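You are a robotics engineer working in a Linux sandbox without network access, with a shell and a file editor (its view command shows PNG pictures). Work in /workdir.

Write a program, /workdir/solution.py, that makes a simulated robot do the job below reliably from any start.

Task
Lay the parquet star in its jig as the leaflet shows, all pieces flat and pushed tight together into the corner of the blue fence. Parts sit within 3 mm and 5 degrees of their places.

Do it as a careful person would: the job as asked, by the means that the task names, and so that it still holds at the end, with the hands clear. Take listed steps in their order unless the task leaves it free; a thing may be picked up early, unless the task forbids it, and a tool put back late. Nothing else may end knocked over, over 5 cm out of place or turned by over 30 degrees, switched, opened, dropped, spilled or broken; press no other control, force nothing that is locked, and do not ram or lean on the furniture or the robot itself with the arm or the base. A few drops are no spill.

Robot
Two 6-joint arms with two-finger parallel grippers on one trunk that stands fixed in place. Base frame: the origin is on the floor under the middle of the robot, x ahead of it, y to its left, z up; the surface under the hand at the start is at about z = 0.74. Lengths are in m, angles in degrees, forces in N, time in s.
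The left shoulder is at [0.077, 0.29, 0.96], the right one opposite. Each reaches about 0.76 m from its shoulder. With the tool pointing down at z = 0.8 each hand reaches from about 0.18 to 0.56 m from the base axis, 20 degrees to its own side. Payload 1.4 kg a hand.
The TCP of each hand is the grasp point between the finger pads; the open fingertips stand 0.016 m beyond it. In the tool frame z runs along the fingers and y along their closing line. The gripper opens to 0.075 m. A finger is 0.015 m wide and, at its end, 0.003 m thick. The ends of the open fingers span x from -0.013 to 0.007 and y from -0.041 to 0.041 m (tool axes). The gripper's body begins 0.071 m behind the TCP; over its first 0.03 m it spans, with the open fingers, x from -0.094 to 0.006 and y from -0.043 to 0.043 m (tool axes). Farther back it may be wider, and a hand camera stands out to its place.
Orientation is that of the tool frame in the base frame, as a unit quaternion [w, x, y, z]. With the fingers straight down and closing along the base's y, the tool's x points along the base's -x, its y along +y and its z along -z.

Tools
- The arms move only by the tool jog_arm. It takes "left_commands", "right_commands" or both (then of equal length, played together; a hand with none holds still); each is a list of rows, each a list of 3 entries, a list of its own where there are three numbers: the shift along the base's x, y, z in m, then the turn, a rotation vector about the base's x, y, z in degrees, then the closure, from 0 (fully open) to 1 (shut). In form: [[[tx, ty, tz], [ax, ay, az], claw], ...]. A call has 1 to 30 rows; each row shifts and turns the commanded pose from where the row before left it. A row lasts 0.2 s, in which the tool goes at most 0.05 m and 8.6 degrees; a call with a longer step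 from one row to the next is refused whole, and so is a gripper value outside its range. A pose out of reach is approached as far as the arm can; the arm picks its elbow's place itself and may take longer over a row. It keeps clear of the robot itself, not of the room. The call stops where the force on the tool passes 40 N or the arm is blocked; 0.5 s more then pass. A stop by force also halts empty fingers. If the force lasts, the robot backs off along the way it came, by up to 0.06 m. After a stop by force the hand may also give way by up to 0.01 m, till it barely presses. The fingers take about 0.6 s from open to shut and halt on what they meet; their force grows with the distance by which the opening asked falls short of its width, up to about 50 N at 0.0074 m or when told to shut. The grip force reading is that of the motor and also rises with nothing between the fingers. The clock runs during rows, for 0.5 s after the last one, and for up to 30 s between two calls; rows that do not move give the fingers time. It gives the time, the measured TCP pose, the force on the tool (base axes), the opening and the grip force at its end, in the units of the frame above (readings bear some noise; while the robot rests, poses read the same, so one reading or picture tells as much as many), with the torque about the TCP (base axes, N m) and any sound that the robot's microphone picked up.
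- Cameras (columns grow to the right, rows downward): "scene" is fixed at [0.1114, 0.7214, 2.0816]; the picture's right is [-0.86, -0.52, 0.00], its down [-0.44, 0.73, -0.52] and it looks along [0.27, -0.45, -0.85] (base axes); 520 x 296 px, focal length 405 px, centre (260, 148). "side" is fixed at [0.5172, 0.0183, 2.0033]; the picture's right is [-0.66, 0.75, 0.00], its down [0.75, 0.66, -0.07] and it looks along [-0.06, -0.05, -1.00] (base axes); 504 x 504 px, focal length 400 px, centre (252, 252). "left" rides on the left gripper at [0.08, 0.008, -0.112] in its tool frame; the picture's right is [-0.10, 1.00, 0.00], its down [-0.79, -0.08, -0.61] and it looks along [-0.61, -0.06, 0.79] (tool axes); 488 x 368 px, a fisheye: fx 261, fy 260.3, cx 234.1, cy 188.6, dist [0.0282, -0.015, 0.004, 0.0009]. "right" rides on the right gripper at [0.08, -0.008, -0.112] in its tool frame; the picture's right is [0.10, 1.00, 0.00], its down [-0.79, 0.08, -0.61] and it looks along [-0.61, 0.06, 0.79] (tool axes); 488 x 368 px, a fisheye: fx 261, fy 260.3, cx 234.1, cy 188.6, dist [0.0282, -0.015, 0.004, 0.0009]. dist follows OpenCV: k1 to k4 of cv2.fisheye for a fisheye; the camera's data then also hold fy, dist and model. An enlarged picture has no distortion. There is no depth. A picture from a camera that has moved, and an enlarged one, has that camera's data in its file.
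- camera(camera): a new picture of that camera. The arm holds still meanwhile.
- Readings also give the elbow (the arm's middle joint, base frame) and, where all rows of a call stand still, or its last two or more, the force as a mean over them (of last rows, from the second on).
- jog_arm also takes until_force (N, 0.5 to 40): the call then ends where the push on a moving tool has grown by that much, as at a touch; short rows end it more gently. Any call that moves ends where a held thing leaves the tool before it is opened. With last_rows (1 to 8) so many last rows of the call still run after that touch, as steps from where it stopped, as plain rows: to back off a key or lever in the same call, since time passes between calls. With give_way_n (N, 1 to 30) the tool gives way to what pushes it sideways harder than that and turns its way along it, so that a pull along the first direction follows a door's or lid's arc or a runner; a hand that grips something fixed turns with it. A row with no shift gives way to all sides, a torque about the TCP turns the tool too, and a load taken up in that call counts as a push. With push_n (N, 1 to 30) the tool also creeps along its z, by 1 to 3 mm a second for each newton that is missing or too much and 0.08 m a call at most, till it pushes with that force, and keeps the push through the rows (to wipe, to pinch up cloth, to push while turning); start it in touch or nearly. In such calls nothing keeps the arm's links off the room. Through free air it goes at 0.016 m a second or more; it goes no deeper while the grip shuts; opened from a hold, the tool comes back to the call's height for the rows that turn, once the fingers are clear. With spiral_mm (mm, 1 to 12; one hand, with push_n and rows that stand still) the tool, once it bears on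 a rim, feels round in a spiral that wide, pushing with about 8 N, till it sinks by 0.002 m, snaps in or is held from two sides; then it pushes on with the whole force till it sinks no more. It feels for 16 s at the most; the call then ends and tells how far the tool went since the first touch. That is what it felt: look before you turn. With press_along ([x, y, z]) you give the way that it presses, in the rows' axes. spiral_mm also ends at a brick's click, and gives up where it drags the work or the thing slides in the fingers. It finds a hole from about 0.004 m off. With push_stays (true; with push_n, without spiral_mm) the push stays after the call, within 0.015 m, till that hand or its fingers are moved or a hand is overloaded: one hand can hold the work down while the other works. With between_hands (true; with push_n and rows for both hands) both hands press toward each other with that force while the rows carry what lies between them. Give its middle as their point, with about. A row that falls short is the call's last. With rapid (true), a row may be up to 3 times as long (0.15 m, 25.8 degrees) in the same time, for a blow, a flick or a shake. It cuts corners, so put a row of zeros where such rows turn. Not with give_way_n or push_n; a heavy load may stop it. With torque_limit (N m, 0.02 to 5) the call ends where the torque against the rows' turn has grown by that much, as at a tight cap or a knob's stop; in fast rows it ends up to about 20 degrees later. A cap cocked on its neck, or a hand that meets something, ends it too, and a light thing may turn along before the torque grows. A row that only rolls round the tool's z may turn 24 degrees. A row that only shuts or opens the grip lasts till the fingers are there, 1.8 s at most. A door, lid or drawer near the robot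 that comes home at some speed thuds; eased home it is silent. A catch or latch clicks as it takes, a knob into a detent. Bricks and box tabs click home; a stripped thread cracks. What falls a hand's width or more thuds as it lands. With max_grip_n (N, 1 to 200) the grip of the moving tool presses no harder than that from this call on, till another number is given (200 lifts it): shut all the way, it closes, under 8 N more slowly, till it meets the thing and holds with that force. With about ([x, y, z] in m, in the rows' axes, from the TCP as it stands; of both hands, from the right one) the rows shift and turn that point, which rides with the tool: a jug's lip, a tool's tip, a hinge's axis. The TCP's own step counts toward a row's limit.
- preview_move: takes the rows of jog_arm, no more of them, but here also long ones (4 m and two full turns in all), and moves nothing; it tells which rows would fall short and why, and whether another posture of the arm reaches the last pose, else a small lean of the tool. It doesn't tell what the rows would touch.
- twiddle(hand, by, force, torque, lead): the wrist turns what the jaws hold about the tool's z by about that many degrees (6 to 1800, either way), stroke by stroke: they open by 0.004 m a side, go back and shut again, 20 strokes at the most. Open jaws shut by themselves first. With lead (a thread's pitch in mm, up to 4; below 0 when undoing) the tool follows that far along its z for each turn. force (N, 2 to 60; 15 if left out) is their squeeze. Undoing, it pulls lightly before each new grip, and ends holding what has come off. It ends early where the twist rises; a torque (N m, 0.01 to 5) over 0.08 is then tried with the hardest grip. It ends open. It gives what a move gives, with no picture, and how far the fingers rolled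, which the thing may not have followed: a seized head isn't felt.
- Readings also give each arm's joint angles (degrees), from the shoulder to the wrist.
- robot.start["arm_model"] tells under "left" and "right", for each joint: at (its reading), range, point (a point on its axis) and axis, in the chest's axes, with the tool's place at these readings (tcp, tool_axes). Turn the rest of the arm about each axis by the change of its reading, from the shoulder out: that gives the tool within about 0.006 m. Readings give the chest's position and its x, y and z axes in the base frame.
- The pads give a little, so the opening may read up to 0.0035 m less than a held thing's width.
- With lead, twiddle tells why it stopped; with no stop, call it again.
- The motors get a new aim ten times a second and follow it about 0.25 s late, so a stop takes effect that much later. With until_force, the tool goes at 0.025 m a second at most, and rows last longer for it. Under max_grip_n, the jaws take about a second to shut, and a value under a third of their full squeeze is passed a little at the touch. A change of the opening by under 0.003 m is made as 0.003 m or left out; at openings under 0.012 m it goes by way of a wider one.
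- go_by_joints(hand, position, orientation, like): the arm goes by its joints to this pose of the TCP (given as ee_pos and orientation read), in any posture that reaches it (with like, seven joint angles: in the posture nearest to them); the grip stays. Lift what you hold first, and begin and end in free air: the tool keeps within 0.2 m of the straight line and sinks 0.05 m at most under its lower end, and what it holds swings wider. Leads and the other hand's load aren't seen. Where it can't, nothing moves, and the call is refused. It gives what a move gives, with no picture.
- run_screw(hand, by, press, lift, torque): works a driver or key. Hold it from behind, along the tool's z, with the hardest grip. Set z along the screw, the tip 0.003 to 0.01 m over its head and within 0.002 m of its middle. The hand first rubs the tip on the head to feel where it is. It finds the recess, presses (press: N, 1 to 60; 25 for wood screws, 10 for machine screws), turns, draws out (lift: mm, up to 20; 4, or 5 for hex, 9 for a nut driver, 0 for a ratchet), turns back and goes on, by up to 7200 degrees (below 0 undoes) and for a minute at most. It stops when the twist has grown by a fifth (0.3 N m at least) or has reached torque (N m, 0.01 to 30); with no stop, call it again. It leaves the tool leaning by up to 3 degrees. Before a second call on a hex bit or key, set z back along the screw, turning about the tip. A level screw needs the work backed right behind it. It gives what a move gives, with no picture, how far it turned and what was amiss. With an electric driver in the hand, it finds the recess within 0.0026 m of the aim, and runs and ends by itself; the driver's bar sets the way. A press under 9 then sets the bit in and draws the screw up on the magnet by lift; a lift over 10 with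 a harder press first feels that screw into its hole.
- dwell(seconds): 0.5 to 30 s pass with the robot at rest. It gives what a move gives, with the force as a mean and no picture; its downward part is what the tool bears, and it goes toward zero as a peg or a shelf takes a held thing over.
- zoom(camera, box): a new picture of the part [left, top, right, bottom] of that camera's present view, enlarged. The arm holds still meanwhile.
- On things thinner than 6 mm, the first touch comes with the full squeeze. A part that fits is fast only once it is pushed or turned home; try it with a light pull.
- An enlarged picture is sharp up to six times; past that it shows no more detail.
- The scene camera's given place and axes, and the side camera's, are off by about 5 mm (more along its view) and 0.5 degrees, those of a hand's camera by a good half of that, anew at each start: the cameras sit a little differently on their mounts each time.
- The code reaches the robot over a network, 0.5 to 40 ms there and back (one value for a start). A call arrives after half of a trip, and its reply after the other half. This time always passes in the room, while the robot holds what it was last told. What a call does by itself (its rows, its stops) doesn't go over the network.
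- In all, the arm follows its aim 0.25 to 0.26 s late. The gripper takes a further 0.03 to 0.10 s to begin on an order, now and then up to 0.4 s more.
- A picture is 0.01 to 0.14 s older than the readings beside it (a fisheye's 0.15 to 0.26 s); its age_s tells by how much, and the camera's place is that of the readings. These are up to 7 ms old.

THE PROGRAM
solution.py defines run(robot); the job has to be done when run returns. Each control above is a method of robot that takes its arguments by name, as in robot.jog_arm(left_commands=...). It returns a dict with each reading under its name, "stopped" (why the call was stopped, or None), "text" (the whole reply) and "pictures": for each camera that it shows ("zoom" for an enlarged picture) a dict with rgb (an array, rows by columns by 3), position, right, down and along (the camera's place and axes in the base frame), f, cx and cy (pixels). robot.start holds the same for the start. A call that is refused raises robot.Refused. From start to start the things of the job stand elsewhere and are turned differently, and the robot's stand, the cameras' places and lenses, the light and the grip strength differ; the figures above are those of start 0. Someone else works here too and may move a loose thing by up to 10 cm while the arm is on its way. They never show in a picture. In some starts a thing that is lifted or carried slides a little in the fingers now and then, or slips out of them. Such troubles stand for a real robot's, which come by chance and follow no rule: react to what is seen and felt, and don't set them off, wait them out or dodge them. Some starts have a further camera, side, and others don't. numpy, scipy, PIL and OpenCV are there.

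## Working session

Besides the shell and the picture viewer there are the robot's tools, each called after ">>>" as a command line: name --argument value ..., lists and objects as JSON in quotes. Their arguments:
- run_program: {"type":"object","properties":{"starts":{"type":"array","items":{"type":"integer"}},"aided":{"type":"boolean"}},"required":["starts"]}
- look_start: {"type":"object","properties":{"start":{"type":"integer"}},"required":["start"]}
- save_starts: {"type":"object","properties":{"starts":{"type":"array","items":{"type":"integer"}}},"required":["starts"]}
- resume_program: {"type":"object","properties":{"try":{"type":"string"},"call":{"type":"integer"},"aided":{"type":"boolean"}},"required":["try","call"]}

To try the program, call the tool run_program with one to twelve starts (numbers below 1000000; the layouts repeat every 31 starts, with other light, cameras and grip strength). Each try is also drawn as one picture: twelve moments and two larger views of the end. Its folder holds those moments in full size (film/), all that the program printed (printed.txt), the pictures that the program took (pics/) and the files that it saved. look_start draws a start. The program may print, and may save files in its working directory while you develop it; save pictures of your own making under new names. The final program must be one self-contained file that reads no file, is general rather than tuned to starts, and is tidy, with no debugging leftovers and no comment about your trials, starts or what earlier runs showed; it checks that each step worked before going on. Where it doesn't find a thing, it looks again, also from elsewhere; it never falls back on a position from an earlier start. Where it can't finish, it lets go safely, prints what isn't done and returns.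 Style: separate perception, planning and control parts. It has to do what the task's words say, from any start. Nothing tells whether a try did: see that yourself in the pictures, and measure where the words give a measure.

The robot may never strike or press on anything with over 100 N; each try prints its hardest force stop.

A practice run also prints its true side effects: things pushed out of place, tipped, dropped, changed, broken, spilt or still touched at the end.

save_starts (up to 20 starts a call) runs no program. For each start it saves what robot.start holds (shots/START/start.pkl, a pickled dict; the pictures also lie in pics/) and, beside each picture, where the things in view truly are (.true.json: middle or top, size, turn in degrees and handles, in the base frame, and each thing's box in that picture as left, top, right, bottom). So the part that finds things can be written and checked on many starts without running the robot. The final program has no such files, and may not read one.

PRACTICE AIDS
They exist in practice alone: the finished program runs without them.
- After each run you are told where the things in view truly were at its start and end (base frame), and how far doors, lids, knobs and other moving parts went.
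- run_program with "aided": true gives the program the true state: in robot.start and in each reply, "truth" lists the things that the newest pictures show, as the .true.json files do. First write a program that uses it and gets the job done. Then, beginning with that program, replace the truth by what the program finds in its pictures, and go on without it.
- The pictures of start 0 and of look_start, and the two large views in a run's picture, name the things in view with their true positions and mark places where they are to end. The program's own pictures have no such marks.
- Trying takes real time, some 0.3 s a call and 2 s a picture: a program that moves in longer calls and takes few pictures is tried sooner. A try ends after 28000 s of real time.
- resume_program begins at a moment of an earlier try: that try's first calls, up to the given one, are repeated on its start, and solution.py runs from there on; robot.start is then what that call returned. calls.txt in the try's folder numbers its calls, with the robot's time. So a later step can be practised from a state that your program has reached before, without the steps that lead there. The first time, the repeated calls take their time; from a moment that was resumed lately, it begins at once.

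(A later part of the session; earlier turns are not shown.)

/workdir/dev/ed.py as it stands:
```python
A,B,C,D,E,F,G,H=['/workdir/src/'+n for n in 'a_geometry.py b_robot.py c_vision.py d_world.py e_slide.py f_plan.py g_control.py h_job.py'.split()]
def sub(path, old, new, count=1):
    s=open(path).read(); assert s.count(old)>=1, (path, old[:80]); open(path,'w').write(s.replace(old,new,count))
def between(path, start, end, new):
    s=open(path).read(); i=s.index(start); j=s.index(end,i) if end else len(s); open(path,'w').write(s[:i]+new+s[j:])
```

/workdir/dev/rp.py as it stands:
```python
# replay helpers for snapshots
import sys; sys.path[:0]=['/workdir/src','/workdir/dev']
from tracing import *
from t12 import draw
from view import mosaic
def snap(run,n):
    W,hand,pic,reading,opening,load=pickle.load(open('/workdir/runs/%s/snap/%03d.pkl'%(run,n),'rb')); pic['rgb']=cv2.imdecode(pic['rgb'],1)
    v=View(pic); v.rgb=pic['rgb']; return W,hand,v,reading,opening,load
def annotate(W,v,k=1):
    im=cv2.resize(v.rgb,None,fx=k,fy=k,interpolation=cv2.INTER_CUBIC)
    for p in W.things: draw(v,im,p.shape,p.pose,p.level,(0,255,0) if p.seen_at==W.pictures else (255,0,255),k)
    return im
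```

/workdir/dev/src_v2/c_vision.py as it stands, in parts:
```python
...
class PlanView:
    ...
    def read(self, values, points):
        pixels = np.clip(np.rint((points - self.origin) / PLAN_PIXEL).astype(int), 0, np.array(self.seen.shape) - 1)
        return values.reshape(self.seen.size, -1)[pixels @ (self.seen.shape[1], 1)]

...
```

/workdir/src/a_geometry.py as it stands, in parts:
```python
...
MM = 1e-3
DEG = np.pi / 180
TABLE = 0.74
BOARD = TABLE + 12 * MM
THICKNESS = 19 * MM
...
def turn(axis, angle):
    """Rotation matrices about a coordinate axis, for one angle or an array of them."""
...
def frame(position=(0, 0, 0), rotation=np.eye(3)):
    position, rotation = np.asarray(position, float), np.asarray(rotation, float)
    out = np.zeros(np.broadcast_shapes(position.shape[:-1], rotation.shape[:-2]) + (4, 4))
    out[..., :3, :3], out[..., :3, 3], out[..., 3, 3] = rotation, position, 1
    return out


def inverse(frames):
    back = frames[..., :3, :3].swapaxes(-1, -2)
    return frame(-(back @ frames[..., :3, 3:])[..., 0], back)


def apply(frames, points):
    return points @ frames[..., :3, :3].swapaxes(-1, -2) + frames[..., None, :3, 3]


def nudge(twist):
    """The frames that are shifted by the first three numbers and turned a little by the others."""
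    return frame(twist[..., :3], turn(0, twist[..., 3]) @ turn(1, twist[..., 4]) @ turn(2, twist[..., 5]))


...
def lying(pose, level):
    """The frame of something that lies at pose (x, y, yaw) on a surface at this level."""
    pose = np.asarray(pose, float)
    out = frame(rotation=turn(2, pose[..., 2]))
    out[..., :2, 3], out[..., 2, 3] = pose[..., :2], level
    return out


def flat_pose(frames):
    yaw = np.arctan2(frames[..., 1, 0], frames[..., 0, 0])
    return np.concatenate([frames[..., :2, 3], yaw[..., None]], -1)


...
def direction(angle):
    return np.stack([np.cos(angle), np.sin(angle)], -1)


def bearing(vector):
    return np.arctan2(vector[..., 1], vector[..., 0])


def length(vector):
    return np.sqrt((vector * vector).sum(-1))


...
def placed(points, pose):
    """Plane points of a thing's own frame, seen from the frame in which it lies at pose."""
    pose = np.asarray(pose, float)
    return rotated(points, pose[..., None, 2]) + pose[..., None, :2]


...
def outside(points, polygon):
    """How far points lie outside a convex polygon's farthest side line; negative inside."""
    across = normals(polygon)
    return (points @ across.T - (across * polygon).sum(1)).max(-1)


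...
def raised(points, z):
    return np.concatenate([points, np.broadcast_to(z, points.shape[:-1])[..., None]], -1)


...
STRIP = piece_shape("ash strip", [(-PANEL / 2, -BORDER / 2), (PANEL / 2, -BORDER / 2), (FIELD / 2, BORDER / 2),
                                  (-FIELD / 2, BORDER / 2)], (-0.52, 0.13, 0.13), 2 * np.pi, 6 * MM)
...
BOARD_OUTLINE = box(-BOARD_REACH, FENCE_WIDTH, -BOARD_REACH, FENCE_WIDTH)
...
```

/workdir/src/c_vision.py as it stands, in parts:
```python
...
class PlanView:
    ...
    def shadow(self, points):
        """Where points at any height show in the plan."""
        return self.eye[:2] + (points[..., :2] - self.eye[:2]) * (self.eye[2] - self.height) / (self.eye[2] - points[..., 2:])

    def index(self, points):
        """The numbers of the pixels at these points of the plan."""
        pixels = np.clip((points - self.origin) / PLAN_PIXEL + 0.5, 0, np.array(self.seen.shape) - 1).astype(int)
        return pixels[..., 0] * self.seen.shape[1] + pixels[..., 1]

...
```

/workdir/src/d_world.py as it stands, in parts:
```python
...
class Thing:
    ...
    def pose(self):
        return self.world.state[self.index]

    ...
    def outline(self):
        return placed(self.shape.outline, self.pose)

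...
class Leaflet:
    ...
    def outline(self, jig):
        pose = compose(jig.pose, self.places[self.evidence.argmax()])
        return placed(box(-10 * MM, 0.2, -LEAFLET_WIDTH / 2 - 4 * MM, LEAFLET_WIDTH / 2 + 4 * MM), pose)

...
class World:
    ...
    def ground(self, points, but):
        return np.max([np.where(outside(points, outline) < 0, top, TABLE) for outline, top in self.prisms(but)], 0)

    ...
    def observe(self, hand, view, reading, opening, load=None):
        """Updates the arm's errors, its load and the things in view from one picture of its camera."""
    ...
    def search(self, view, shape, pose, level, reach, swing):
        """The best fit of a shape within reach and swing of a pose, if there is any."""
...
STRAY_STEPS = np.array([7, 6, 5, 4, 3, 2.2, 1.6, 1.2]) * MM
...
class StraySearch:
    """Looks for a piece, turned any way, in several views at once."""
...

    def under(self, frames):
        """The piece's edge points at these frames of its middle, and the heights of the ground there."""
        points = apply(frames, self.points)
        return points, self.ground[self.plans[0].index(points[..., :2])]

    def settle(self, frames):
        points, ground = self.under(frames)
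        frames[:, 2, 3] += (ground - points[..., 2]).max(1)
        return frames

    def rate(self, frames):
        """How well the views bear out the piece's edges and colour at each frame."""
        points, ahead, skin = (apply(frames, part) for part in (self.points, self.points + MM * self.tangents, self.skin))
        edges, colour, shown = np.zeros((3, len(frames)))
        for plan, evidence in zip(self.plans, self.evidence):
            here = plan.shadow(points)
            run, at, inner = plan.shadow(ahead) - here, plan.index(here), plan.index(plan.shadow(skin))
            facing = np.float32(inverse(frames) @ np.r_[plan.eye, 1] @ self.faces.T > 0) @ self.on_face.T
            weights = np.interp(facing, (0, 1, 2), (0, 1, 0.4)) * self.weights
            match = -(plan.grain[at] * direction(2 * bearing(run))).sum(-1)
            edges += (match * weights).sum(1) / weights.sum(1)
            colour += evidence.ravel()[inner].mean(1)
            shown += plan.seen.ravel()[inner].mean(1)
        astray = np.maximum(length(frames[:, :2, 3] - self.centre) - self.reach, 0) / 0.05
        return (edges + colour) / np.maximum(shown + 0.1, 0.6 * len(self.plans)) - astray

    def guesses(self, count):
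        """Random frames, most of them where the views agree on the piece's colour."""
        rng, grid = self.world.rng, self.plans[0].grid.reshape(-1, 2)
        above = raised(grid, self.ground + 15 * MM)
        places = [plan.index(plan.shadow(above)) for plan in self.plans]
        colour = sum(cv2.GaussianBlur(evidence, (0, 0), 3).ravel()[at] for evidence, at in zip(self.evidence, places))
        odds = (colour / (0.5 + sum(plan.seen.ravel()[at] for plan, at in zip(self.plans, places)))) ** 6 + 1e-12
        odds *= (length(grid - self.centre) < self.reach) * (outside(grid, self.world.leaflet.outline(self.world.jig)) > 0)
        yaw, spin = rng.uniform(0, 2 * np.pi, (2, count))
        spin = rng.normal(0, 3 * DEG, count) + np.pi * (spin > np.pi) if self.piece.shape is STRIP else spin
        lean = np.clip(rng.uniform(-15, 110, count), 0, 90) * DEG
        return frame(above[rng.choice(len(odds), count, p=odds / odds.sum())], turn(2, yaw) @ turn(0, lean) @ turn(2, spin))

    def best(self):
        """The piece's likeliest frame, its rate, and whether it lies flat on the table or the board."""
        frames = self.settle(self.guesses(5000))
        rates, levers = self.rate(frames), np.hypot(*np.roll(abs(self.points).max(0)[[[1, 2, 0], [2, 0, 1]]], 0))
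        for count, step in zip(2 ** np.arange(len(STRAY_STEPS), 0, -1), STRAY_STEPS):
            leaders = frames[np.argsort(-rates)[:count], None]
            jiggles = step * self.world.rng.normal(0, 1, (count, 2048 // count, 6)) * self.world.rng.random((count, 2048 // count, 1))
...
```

View /tmp/a.png

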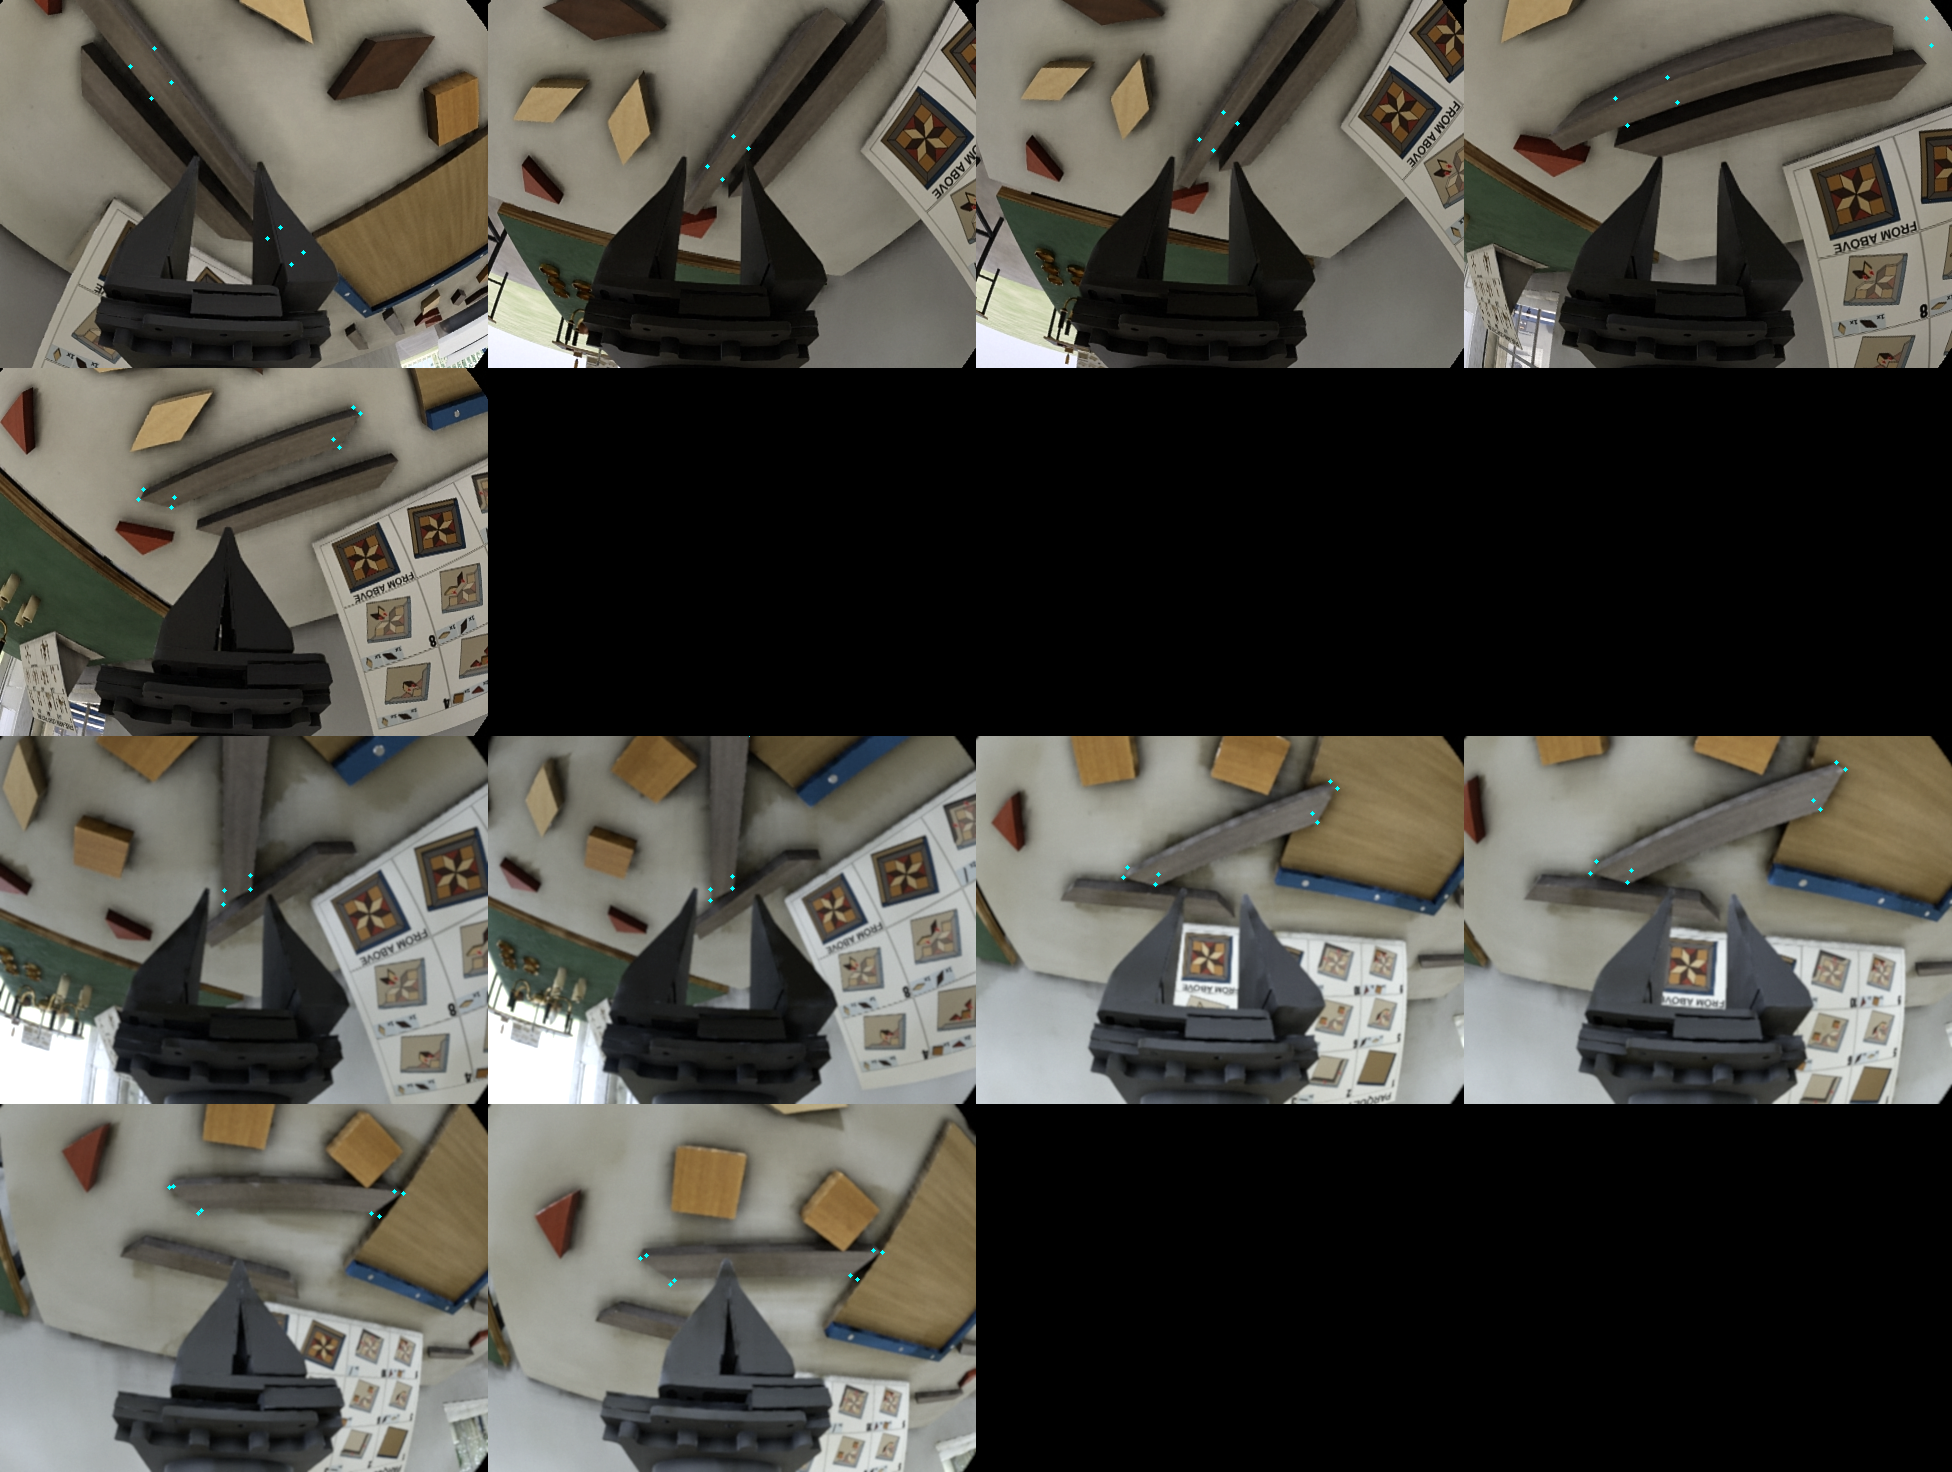

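View /tmp/b.png

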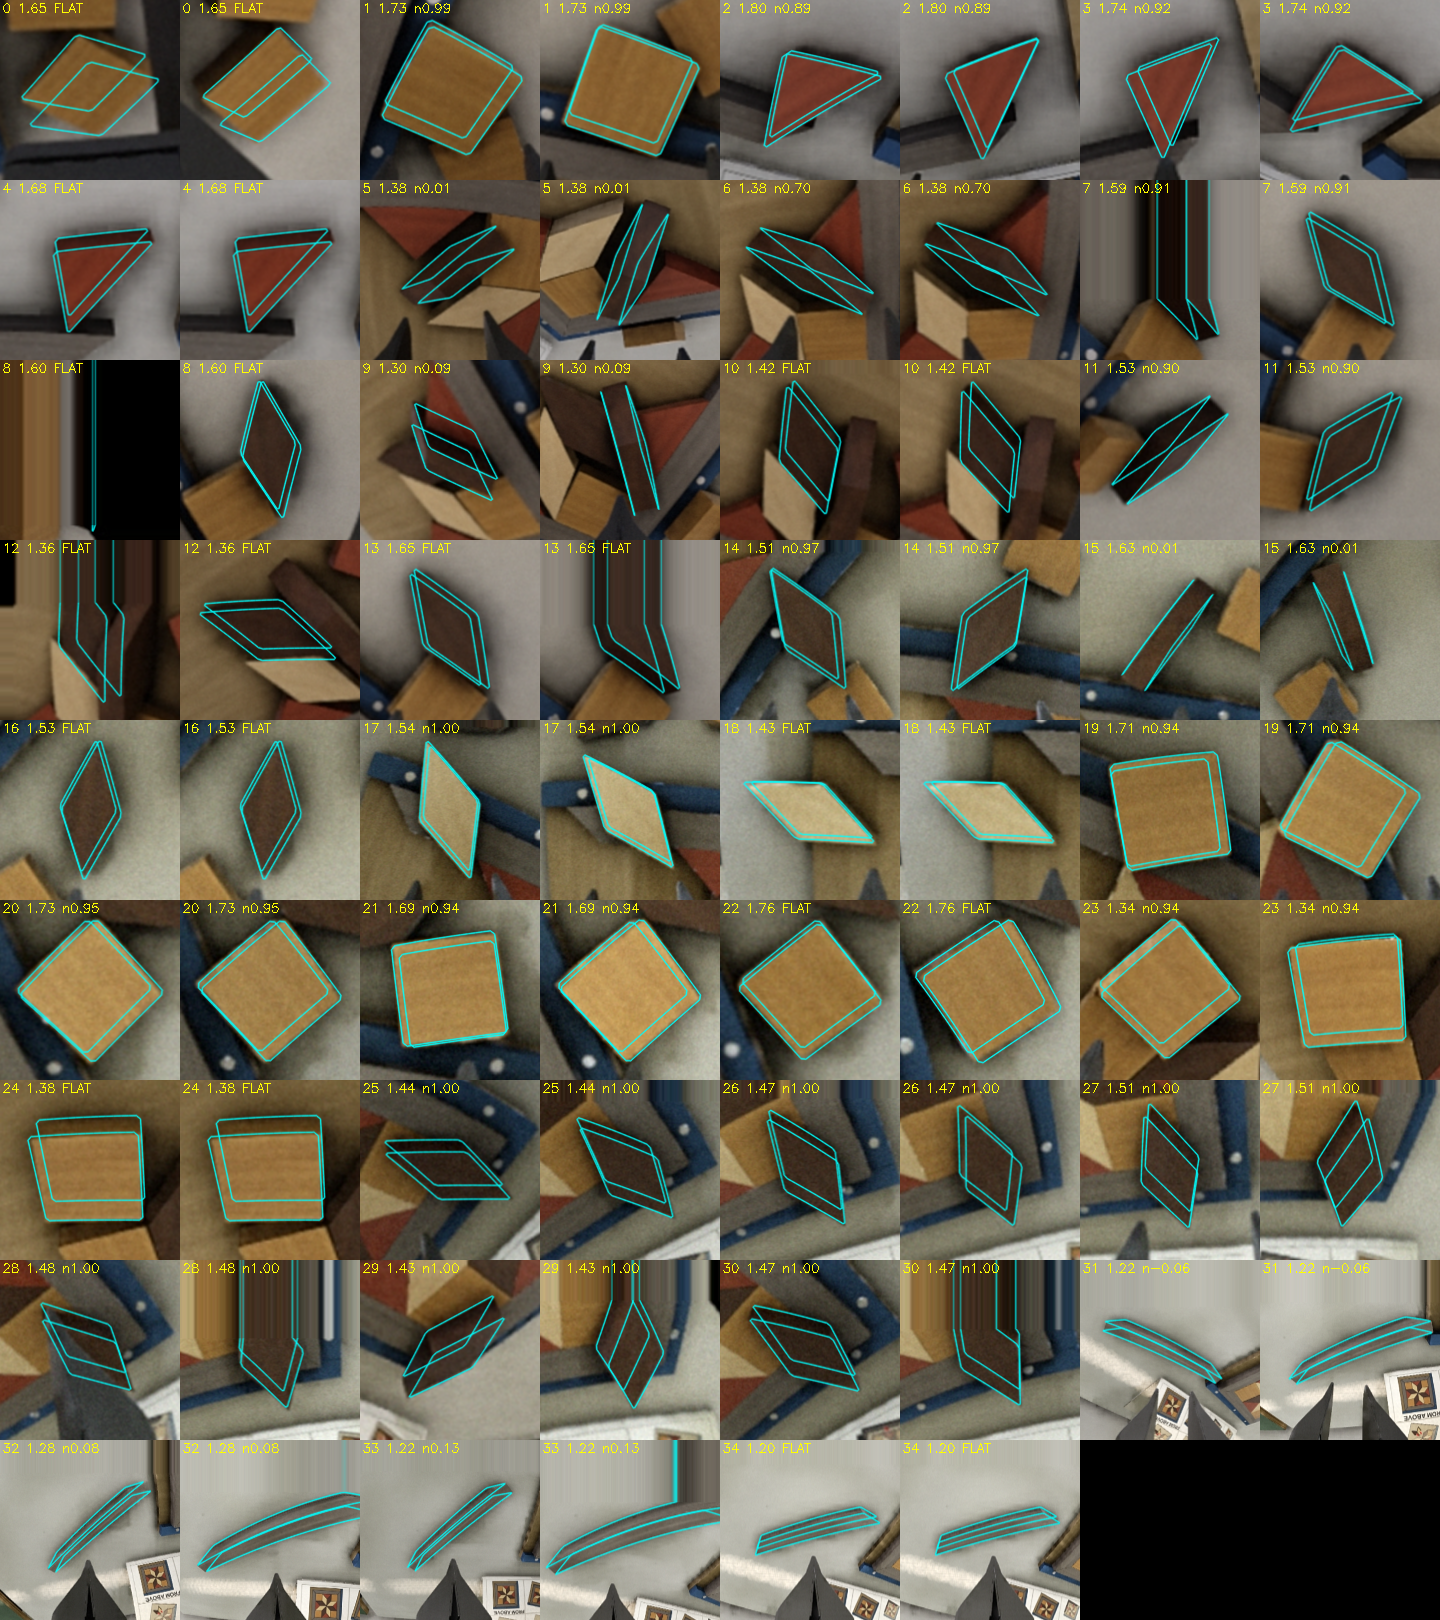

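```bash
cd /workdir/dev; cat > e1.py <<'E'
from ed import *
s=open(D).read()
s=s[:s.index('    def under(self, frames):')]+'''    def settle(self, frames):
        """Lets frames of the piece's middle down onto whatever lies under them."""
        points = apply(frames, self.points)
        frames[:, 2, 3] += (self.ground[self.plans[0].index(points[..., :2])] - points[..., 2]).max(1)
        return frames

    def lay_flat(self, frames):
        poses = flat_pose(frames)
        on_board = outside(poses[:, :2], placed(BOARD_OUTLINE, self.world.jig.pose)) < 0
        return lying(poses, np.where(on_board, BOARD, TABLE) + THICKNESS / 2)

    def rate(self, frames):
        """How well the views bear out the piece's edges and colour at each frame."""
        points, ahead, skin = (apply(frames, part) for part in (self.points, self.points + MM * self.tangents, self.skin))
        edges, colour, shown = np.zeros((3, len(frames)))
        for plan, evidence in zip(self.plans, self.evidence):
            here = plan.shadow(points)
            run, at, inner = plan.shadow(ahead) - here, plan.index(here), plan.index(plan.shadow(skin))
            facing = np.float32(inverse(frames) @ np.r_[plan.eye, 1] @ self.faces.T > 0) @ self.on_face.T
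            weights = np.interp(facing, (0, 1, 2), (0, 1, 0.4)) * self.weights
            match = -(plan.grain[at] * direction(2 * bearing(run))).sum(-1)
            edges += (match * weights).sum(1) / weights.sum(1)
            colour += evidence.ravel()[inner].mean(1)
            shown += plan.seen.ravel()[inner].mean(1)
        astray = np.maximum(length(frames[:, :2, 3] - self.centre) - self.reach, 0) / 0.05
        return (edges + colour) / (0.6 * shown + 0.4 * len(self.plans)) - astray

    def guesses(self, count):
        """Random frames, most of them where the views agree on the piece's colour."""
        rng, grid = self.world.rng, self.plans[0].grid.reshape(-1, 2)
        above = raised(grid, self.ground + 15 * MM)
        places = [plan.index(plan.shadow(above)) for plan in self.plans]
        colour = sum(cv2.GaussianBlur(evidence, (0, 0), 3).ravel()[at] for evidence, at in zip(self.evidence, places))
        odds = (colour / (0.5 + sum(plan.seen.ravel()[at] for plan, at in zip(self.plans, places)))) ** 6 + 1e-12
        odds *= (length(grid - self.centre) < self.reach) * (outside(grid, self.world.leaflet.outline(self.world.jig)) > 0)
        yaw, spin = rng.uniform(0, 2 * np.pi, (2, count))
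        spin = rng.normal(0, 3 * DEG, count) + np.pi * (spin > np.pi) if self.piece.shape is STRIP else spin
        lean = np.clip(rng.uniform(-15, 110, count), 0, 90) * DEG
        return frame(above[rng.choice(len(odds), count, p=odds / odds.sum())], turn(2, yaw) @ turn(0, lean) @ turn(2, spin))

    def climb(self, frames, rest):
        """The best frame near these, and its rate; rest(frames) puts them on the ground."""
        rng, frames = self.world.rng, rest(frames)
        rates, levers = self.rate(frames), np.r_[1, 1, 1, np.hypot(*abs(self.points).max(0)[[[1, 2, 0], [2, 0, 1]]])]
        for count, step in zip(2 ** np.arange(len(STRAY_STEPS), 0, -1), STRAY_STEPS):
            jiggles = step * rng.normal(0, 1, (count, 2048 // count, 6)) * rng.random((count, 2048 // count, 1))
            jiggles[:, 0] = 0
            tries = rest((frames[np.argsort(-rates)[:count], None] @ nudge(jiggles / levers)).reshape(-1, 4, 4))
            rates = self.rate(tries).reshape(count, -1)
            frames, rates = tries.reshape(count, -1, 4, 4)[np.arange(count), rates.argmax(1)], rates.max(1)
        return frames[rates.argmax()] @ frame(-self.middle), rates.max()

    def best(self):
        guesses = self.guesses(5000)
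        return self.climb(guesses.copy(), self.settle), self.climb(guesses, self.lay_flat)
'''
open(D,'w').write(s)
E
python e1.py; cat > s10.py <<'E'
from s8 import *
ims=[]
for i,(run,ns,idx,c,W,vs) in enumerate(pickle.load(open(sys.argv[1],'rb'))):
    for v in vs: v.colours=v.colours.astype(np.float32)
    p=W.pieces[idx]; t=time.time(); S=StraySearch(W,vs,p,c,.13); (a,r),(fa,fr)=S.best()
    # false alarms: the piece known where it was found, another of its kind sought
    print(i,run[-3:],len(ns),nm(p),p.present,'%s %.2f  flat %s %.2f  diff %.2f'%(fd(a@frame((0,0,THICKNESS/2))),r,fd(fa),fr,r-fr),'%.1fs'%((time.time()-t)),flush=True)
E
(python s10.py /tmp/ep1.pkl > /tmp/o1.txt & python s10.py /tmp/ep2.pkl > /tmp/o2.txt; wait); cat /tmp/o1.txt /tmp/o2.txt
```

```text
0 102 5 r12 False (542,-446,z20 n0.48) 1.32  flat (539,-451,z0 n1.00) 1.16  diff 0.17 3.2s
1 102 1 r12 True (516,-450,z12 n1.00) 1.35  flat (517,-451,z0 n1.00) 1.34  diff 0.01 0.8s
2 102 5 r3 False (454,-35,z34 n-0.05) 1.37  flat (457,-42,z12 n1.00) 1.25  diff 0.12 2.9s
3 102 2 r3 False (437,-23,z29 n1.00) 1.53  flat (435,-25,z12 n1.00) 1.31  diff 0.22 1.3s
4 102 2 r3 False (438,-51,z28 n1.00) 1.62  flat (440,-52,z12 n1.00) 1.56  diff 0.06 1.4s
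5 102 1 r3 True (440,-74,z23 n0.99) 1.72  flat (441,-74,z12 n1.00) 1.71  diff 0.01 0.8s
6 102 5 t17 False (485,-248,z30 n-0.01) 1.62  flat (491,-248,z12 n1.00) 1.02  diff 0.59 1.6s
7 102 2 t17 False (509,-261,z24 n0.92) 1.81  flat (510,-260,z12 n1.00) 1.68  diff 0.13 0.7s
8 102 1 t17 True (503,-285,z13 n0.98) 1.86  flat (506,-285,z0 n1.00) 1.84  diff 0.02 0.5s
9 102 5 m0 False (453,75,z19 n-0.02) 1.71  flat (456,75,z0 n1.00) 1.27  diff 0.44 1.9s
10 102 1 m0 True (479,74,z11 n1.00) 1.77  flat (477,75,z0 n1.00) 1.76  diff 0.01 0.5s
11 102 5 m5 False (255,-9,z20 n0.04) 1.76  flat (257,-3,z0 n1.00) 1.15  diff 0.61 2.0s
12 102 2 m5 False (242,14,z20 n0.03) 1.79  flat (240,11,z0 n1.00) 1.09  diff 0.70 0.9s
13 102 3 m5 True (218,31,z12 n0.99) 1.37  flat (219,31,z0 n1.00) 1.35  diff 0.02 1.4s
14 102 5 t17 True (475,-303,z10 n1.00) 0.96  flat (429,-189,z12 n1.00) 0.97  diff -0.01 1.8s
15 104 5 r12 False (562,-281,z18 n0.99) 0.92  flat (566,-281,z0 n1.00) 0.90  diff 0.01 3.4s
16 104 2 r12 False (565,-283,z17 n1.00) 1.03  flat (567,-279,z0 n1.00) 1.01  diff 0.01 1.5s
17 104 2 r12 True (542,-325,z15 n-0.92) 1.02  flat (541,-332,z0 n1.00) 0.96  diff 0.07 1.5s
18 104 4 s10 False (490,-53,z41 n1.00) 1.41  flat (500,-49,z12 n1.00) 1.25  diff 0.15 1.7s
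19 104 1 s10 True (436,-80,z22 n1.00) 1.62  flat (436,-79,z12 n1.00) 1.63  diff -0.01 0.6s
20 104 5 w9 False (469,103,z20 n-0.02) 1.47  flat (470,107,z0 n1.00) 1.02  diff 0.45 2.1s
21 104 2 w9 False (465,85,z24 n0.23) 1.68  flat (464,81,z0 n1.00) 1.20  diff 0.49 0.9s
22 104 5 w9 False (446,121,z19 n0.82) 1.13  flat (446,122,z0 n1.00) 1.00  diff 0.14 2.1s
23 104 2 m3 True (427,-93,z28 n0.99) 1.51  flat (426,-91,z12 n1.00) 1.49  diff 0.02 0.9s
24 104 3 t0 True (393,-67,z24 n0.99) 1.82  flat (394,-67,z12 n1.00) 1.81  diff 0.01 1.1s
25 104 5 r2 False (399,-43,z41 n1.00) 1.42  flat (408,-51,z12 n1.00) 1.24  diff 0.18 3.3s
26 104 5 r2 False (315,-52,z21 n-0.27) 1.23  flat (312,-55,z0 n1.00) 1.13  diff 0.10 3.2s
27 104 5 r2 False (316,-60,z21 n0.26) 1.21  flat (314,-64,z0 n1.00) 1.12  diff 0.09 3.0s
28 104 5 r2 False (315,-59,z21 n0.13) 1.18  flat (312,-57,z0 n1.00) 1.06  diff 0.12 3.1s
29 104 5 r2 False (315,-53,z21 n0.21) 1.27  flat (313,-63,z0 n1.00) 1.14  diff 0.13 3.1s
30 104 5 r2 False (315,-50,z21 n0.23) 1.18  flat (312,-49,z0 n1.00) 1.02  diff 0.15 3.2s
31 104 5 r2 False (314,-50,z22 n-0.15) 0.95  flat (311,-44,z0 n1.00) 0.85  diff 0.10 3.1s
0 106 5 s1 True (549,250,z19 n0.94) 1.45  flat (551,249,z0 n1.00) 1.45  diff 0.00 2.1s
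1 106 4 s0 True (509,208,z29 n0.99) 1.77  flat (552,249,z0 n1.00) 1.60  diff 0.17 1.5s
2 106 5 t13 False (578,-146,z18 n0.90) 1.83  flat (584,-148,z0 n1.00) 1.63  diff 0.19 1.5s
3 106 2 t13 False (567,-143,z17 n0.92) 1.82  flat (570,-142,z0 n1.00) 1.62  diff 0.20 0.7s
4 106 1 t13 True (563,-155,z11 n1.00) 1.85  flat (563,-155,z0 n1.00) 1.85  diff 0.00 0.4s
5 106 5 w6 False (479,98,z32 n-0.01) 1.41  flat (484,97,z12 n1.00) 1.09  diff 0.32 1.8s
6 106 5 w6 False (468,104,z33 n0.68) 1.38  flat (480,111,z12 n1.00) 1.14  diff 0.24 1.8s
7 106 2 w10 True (466,260,z17 n0.91) 1.34  flat (468,261,z0 n1.00) 1.28  diff 0.06 0.8s
8 106 5 w10 True (466,260,z17 n0.90) 1.41  flat (465,262,z0 n1.00) 1.29  diff 0.12 1.8s
9 106 5 w11 False (470,73,z22 n1.00) 1.31  flat (469,72,z12 n1.00) 1.31  diff -0.01 1.8s
10 106 2 w11 True (467,50,z23 n1.00) 1.50  flat (469,50,z12 n1.00) 1.49  diff 0.01 0.9s
11 106 5 w10 True (465,260,z17 n0.90) 1.56  flat (464,263,z0 n1.00) 1.39  diff 0.16 2.0s
12 106 5 w11 True (478,87,z31 n-0.00) 1.31  flat (468,48,z12 n1.00) 1.26  diff 0.04 2.0s
13 106 5 w10 False (466,260,z15 n0.95) 1.58  flat (468,259,z0 n1.00) 1.50  diff 0.08 2.1s
14 109 5 w7 False (450,203,z34 n0.97) 1.54  flat (451,204,z0 n1.00) 1.26  diff 0.28 2.2s
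15 109 2 w7 False (415,247,z29 n0.05) 1.72  flat (431,264,z0 n1.00) 0.99  diff 0.73 1.0s
16 109 1 w7 True (391,260,z12 n0.99) 1.69  flat (390,261,z0 n1.00) 1.66  diff 0.03 0.6s
17 109 5 m8 False (396,175,z41 n1.00) 1.54  flat (396,173,z12 n1.00) 1.35  diff 0.19 2.1s
18 109 1 m8 True (326,119,z24 n0.99) 1.57  flat (324,116,z0 n1.00) 1.56  diff 0.01 0.6s
19 109 5 s5 False (436,190,z35 n0.93) 1.75  flat (438,191,z12 n1.00) 1.58  diff 0.17 2.0s
20 109 5 s5 False (433,224,z21 n0.92) 1.67  flat (435,224,z0 n1.00) 1.57  diff 0.10 2.0s
21 109 2 s5 False (432,225,z21 n0.94) 1.77  flat (434,224,z0 n1.00) 1.67  diff 0.09 0.9s
22 109 5 s5 True (450,238,z11 n1.00) 1.69  flat (451,238,z0 n1.00) 1.69  diff 0.00 2.1s
23 109 3 s11 True (479,-5,z31 n0.94) 1.39  flat (482,-2,z12 n1.00) 1.22  diff 0.17 1.3s
24 109 1 s11 True (467,-0,z24 n1.00) 1.52  flat (467,-0,z12 n1.00) 1.52  diff -0.00 0.6s
25 109 5 w3 False (561,143,z42 n1.00) 1.46  flat (573,135,z12 n1.00) 1.21  diff 0.25 2.0s
26 109 5 w3 False (560,144,z41 n1.00) 1.45  flat (572,139,z12 n1.00) 1.29  diff 0.16 2.0s
27 109 5 w3 False (559,143,z42 n1.00) 1.47  flat (571,141,z12 n1.00) 1.09  diff 0.38 2.0s
28 109 5 w3 False (558,144,z43 n0.99) 1.22  flat (574,140,z12 n1.00) 1.15  diff 0.08 2.1s
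29 109 5 w3 False (561,142,z41 n1.00) 1.33  flat (573,139,z12 n1.00) 0.86  diff 0.47 2.1s
30 109 5 w3 False (561,144,z42 n1.00) 1.40  flat (571,129,z12 n1.00) 1.24  diff 0.16 1.9s
31 118 2 r10 False (596,-313,z15 n0.08) 1.28  flat (602,-324,z0 n1.00) 1.17  diff 0.11 1.6s
32 118 3 r10 False (565,-319,z17 n0.13) 1.24  flat (559,-300,z0 n1.00) 1.10  diff 0.14 2.1s
33 118 4 r10 False (535,-342,z17 n0.16) 1.20  flat (534,-336,z0 n1.00) 1.06  diff 0.14 2.6s
34 118 1 r10 True (561,-327,z12 n0.99) 1.32  flat (562,-326,z0 n1.00) 1.29  diff 0.03 0.9s
```

```bash
cd /workdir/dev; cat > s11.py <<'E'
# audits of flat pieces and phantoms, on ordinary runs
from s8 import *
import re
LOG[0]=open('/dev/null','w'); rng=np.random.default_rng(0)
for run in sys.argv[1:]:
    cur=None; eps=[]; last=None
    for l in open('/workdir/runs/%s/log.txt'%run):
        m=re.search(r'(CARRY|PUSH) \w+ \w(\d+)',l)
        if m: cur=int(m[2])
        m=re.search(r'pic (\d+)',l)
        if m: last=int(m[1])
        if re.search('carried True|pushed',l): eps.append((cur,last))
    low=0; D=[]; PH=[]
    for k,(idx,n) in enumerate(eps):
        W,hand,v,reading,opening,load=snap(run,n); W.observe(hand,v,reading,opening,load); p=W.pieces[idx]
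        if p.present and p.score<CLEAR_SCORE:
            (a,r),(fa,fr)=StraySearch(W,[v],p,p.pose[:2],.03).best(); D.append('%d:%s %.2f %.2f d%.2f'%(n,nm(p),p.score,r,r-fr))
        if k%6==0:
            sh=PIECE_SHAPES[rng.integers(5)]; q=W.add(sh); q.present=False
            (a,r),(fa,fr)=StraySearch(W,[v],q,p.pose[:2],.13).best(); PH.append('%s %.2f/%.2f'%(nm(q)[0],r,fr))
    print(run,len(eps),'audits',D,'\n   phantoms',PH,flush=True)
E
(python s11.py 034_start102 034_start103 034_start104 > /tmp/o1.txt 2>&1 & python s11.py 034_start105 034_start106 034_start107 > /tmp/o2.txt 2>&1; wait); cat /tmp/o1.txt /tmp/o2.txt; ls ../runs | tail -20; df -h /workdir | tail -1
```

```text
034_start102 69 audits ['56:t1 0.61 1.79 d0.02', '66:m13 0.78 1.44 d0.00', '74:w15 0.78 1.47 d0.01', '81:w15 0.80 1.67 d0.03', '93:w5 0.77 1.46 d0.08', '98:s6 0.79 1.39 d0.04', '106:w9 0.71 1.60 d0.02', '133:t7 0.78 1.80 d0.01', '140:t12 0.76 1.84 d0.01', '142:t12 0.75 1.79 d0.00', '144:r3 0.79 1.38 d0.02', '146:r3 0.75 1.38 d0.05', '161:r2 0.73 1.36 d0.04', '164:r2 0.76 1.41 d0.12', '169:r3 0.69 1.43 d0.37', '170:r3 0.71 1.42 d0.38', '176:r3 0.61 1.44 d0.39'] 
   phantoms ['r 0.98/1.16', 't 0.93/0.55', 's 0.91/0.94', 'w 1.00/0.89', 'w 0.91/0.84', 'm 0.83/0.63', 'm 1.01/1.10', 'm 0.92/0.88', 'm 0.99/0.87', 'r 0.79/0.81', 't 0.99/1.07', 'r 0.91/0.65']
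034_start103 68 audits ['22:r5 0.79 1.59 d-0.00', '48:w18 0.78 1.45 d0.02', '54:w18 0.79 1.56 d0.00', '67:w17 0.75 1.46 d0.00', '69:w17 0.71 1.53 d0.01', '85:w9 0.75 1.58 d0.02', '101:w10 0.76 1.43 d0.06', '103:w10 0.79 1.51 d0.08', '104:w10 0.80 1.53 d0.17', '107:w10 0.80 0.00 d0.00', '110:w10 0.80 0.00 d0.00', '112:w10 0.80 0.00 d0.00', '114:w10 0.80 0.00 d0.00', '116:w10 0.80 0.00 d0.00', '128:t3 0.79 1.81 d0.02', '131:t3 0.79 0.00 d0.00', '135:r14 0.78 1.55 d-0.00', '148:r14 0.78 1.49 d0.41', '153:r14 0.75 1.44 d-0.00', '158:r14 0.74 1.43 d0.00'] 
   phantoms ['s 1.05/0.66', 't 0.94/0.61', 'r 0.93/0.67', 't 1.09/1.15', 't 1.01/0.78', 's 0.88/1.07', 's 0.76/0.67', 'r 0.38/0.24', 'w 1.06/0.87', 'r 1.06/1.11', 't 1.12/1.06', 'm 1.39/0.83']
034_start104 61 audits ['26:r1 0.80 1.65 d0.00', '33:s11 0.75 1.35 d0.10', '36:t18 0.65 1.82 d0.01', '42:t14 0.79 1.81 d0.00', '48:m15 0.78 1.45 d0.02', '50:t18 0.79 1.56 d0.01', '55:w16 0.76 1.48 d0.03', '64:w17 0.75 1.46 d0.02', '66:w17 0.77 1.52 d0.22', '71:s10 0.73 1.40 d0.03', '80:w4 0.79 1.52 d0.02', '85:m19 0.60 1.36 d0.03', '89:m6 0.65 1.37 d0.03', '90:m6 0.66 1.49 d0.02', '93:w9 0.71 1.25 d0.06', '94:w9 0.76 1.50 d0.26', '105:t8 0.69 1.80 d0.03', '117:r12 0.55 1.05 d0.01', '124:r12 0.78 1.60 d0.00', '127:r12 0.78 0.00 d0.00', '128:r2 0.78 1.05 d0.00', '129:r2 0.74 1.05 d-0.00', '130:r2 0.65 1.21 d0.00', '132:r2 0.70 1.17 d0.04', '135:r2 0.75 1.37 d0.01', '140:r12 0.77 1.48 d-0.01'] 
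   phantoms ['w 1.11/0.64', 'r 1.09/0.78', 's 0.90/0.90', 'm 1.02/0.99', 't 1.05/0.93', 't 0.98/0.97', 'r 0.85/0.55', 'm 0.98/0.98', 'm 0.62/0.43', 'r 0.78/0.86', 'm 1.12/1.06']
034_start105 64 audits ['17:r4 0.72 1.56 d0.04', '27:r4 0.79 1.47 d-0.00', '28:r4 0.78 1.53 d0.01', '33:r13 0.78 1.70 d-0.01', '36:s0 0.72 1.74 d0.01', '40:t2 0.74 1.80 d0.03', '49:m7 0.70 1.16 d0.01', '54:w9 0.76 1.54 d0.10', '63:m10 0.72 1.22 d0.00', '70:w8 0.76 1.64 d0.06', '81:s1 0.75 1.66 d0.00', '84:w16 0.76 1.53 d-0.00', '102:w19 0.60 1.52 d0.10', '117:t12 0.77 1.77 d0.04', '124:t6 0.73 1.83 d0.02', '128:t6 0.67 1.84 d-0.00', '133:r3 0.71 1.47 d0.00', '152:r3 0.72 1.41 d0.00', '156:r3 0.74 1.45 d0.21'] 
   phantoms ['r 1.00/1.06', 't 0.93/0.60', 's 0.85/0.50', 'w 0.93/0.90', 'w 1.04/0.92', 'm 0.83/0.83', 'm 0.94/1.07', 'm 0.99/1.03', 'm 1.04/1.11', 'r 0.98/1.10', 't 0.99/0.90']
034_start106 57 audits ['26:r15 0.71 1.67 d0.00', '43:t14 0.78 1.87 d-0.00', '50:w6 0.78 1.62 d0.01', '63:w11 0.78 1.60 d0.01', '65:w11 0.69 1.61 d0.02', '79:w10 0.79 1.55 d0.01', '80:w10 0.77 1.59 d0.06', '108:t4 0.74 1.85 d0.03', '124:r3 0.79 1.55 d0.00', '136:r3 0.74 1.50 d0.01', '138:r3 0.79 1.52 d0.24'] 
   phantoms ['r 1.09/1.13', 's 1.06/1.15', 't 1.07/1.17', 'r 0.96/0.67', 't 1.05/0.81', 't 0.96/1.05', 's 0.87/1.00', 's 1.11/0.97', 'r 0.00/0.00', 'w 1.04/1.01']
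034_start107 53 audits ['27:r2 0.79 1.66 d-0.02', '72:t12 0.76 1.78 d-0.00', '112:w18 0.77 1.55 d0.06', '127:t16 0.78 1.82 d0.04', '133:r1 0.70 1.19 d0.00', '145:r10 0.75 1.47 d-0.01'] 
   phantoms ['r 1.40/0.85', 't 1.16/0.70', 'm 0.80/0.58', 'w 1.02/1.05', 'r 1.07/0.87', 's 0.83/1.10', 'm 0.98/1.05', 't 1.13/1.13', 't 1.06/1.12']
032_start95
033_start100
033_start101
034_start102
034_start103
034_start104
034_start105
034_start106
034_start107
034_start109
034_start110
034_start111
034_start112
034_start114
034_start118
035_start118
036_start102
036_start104
036_start106
036_start109
/dev/vda        252G  8.7G   73G  11% /
```

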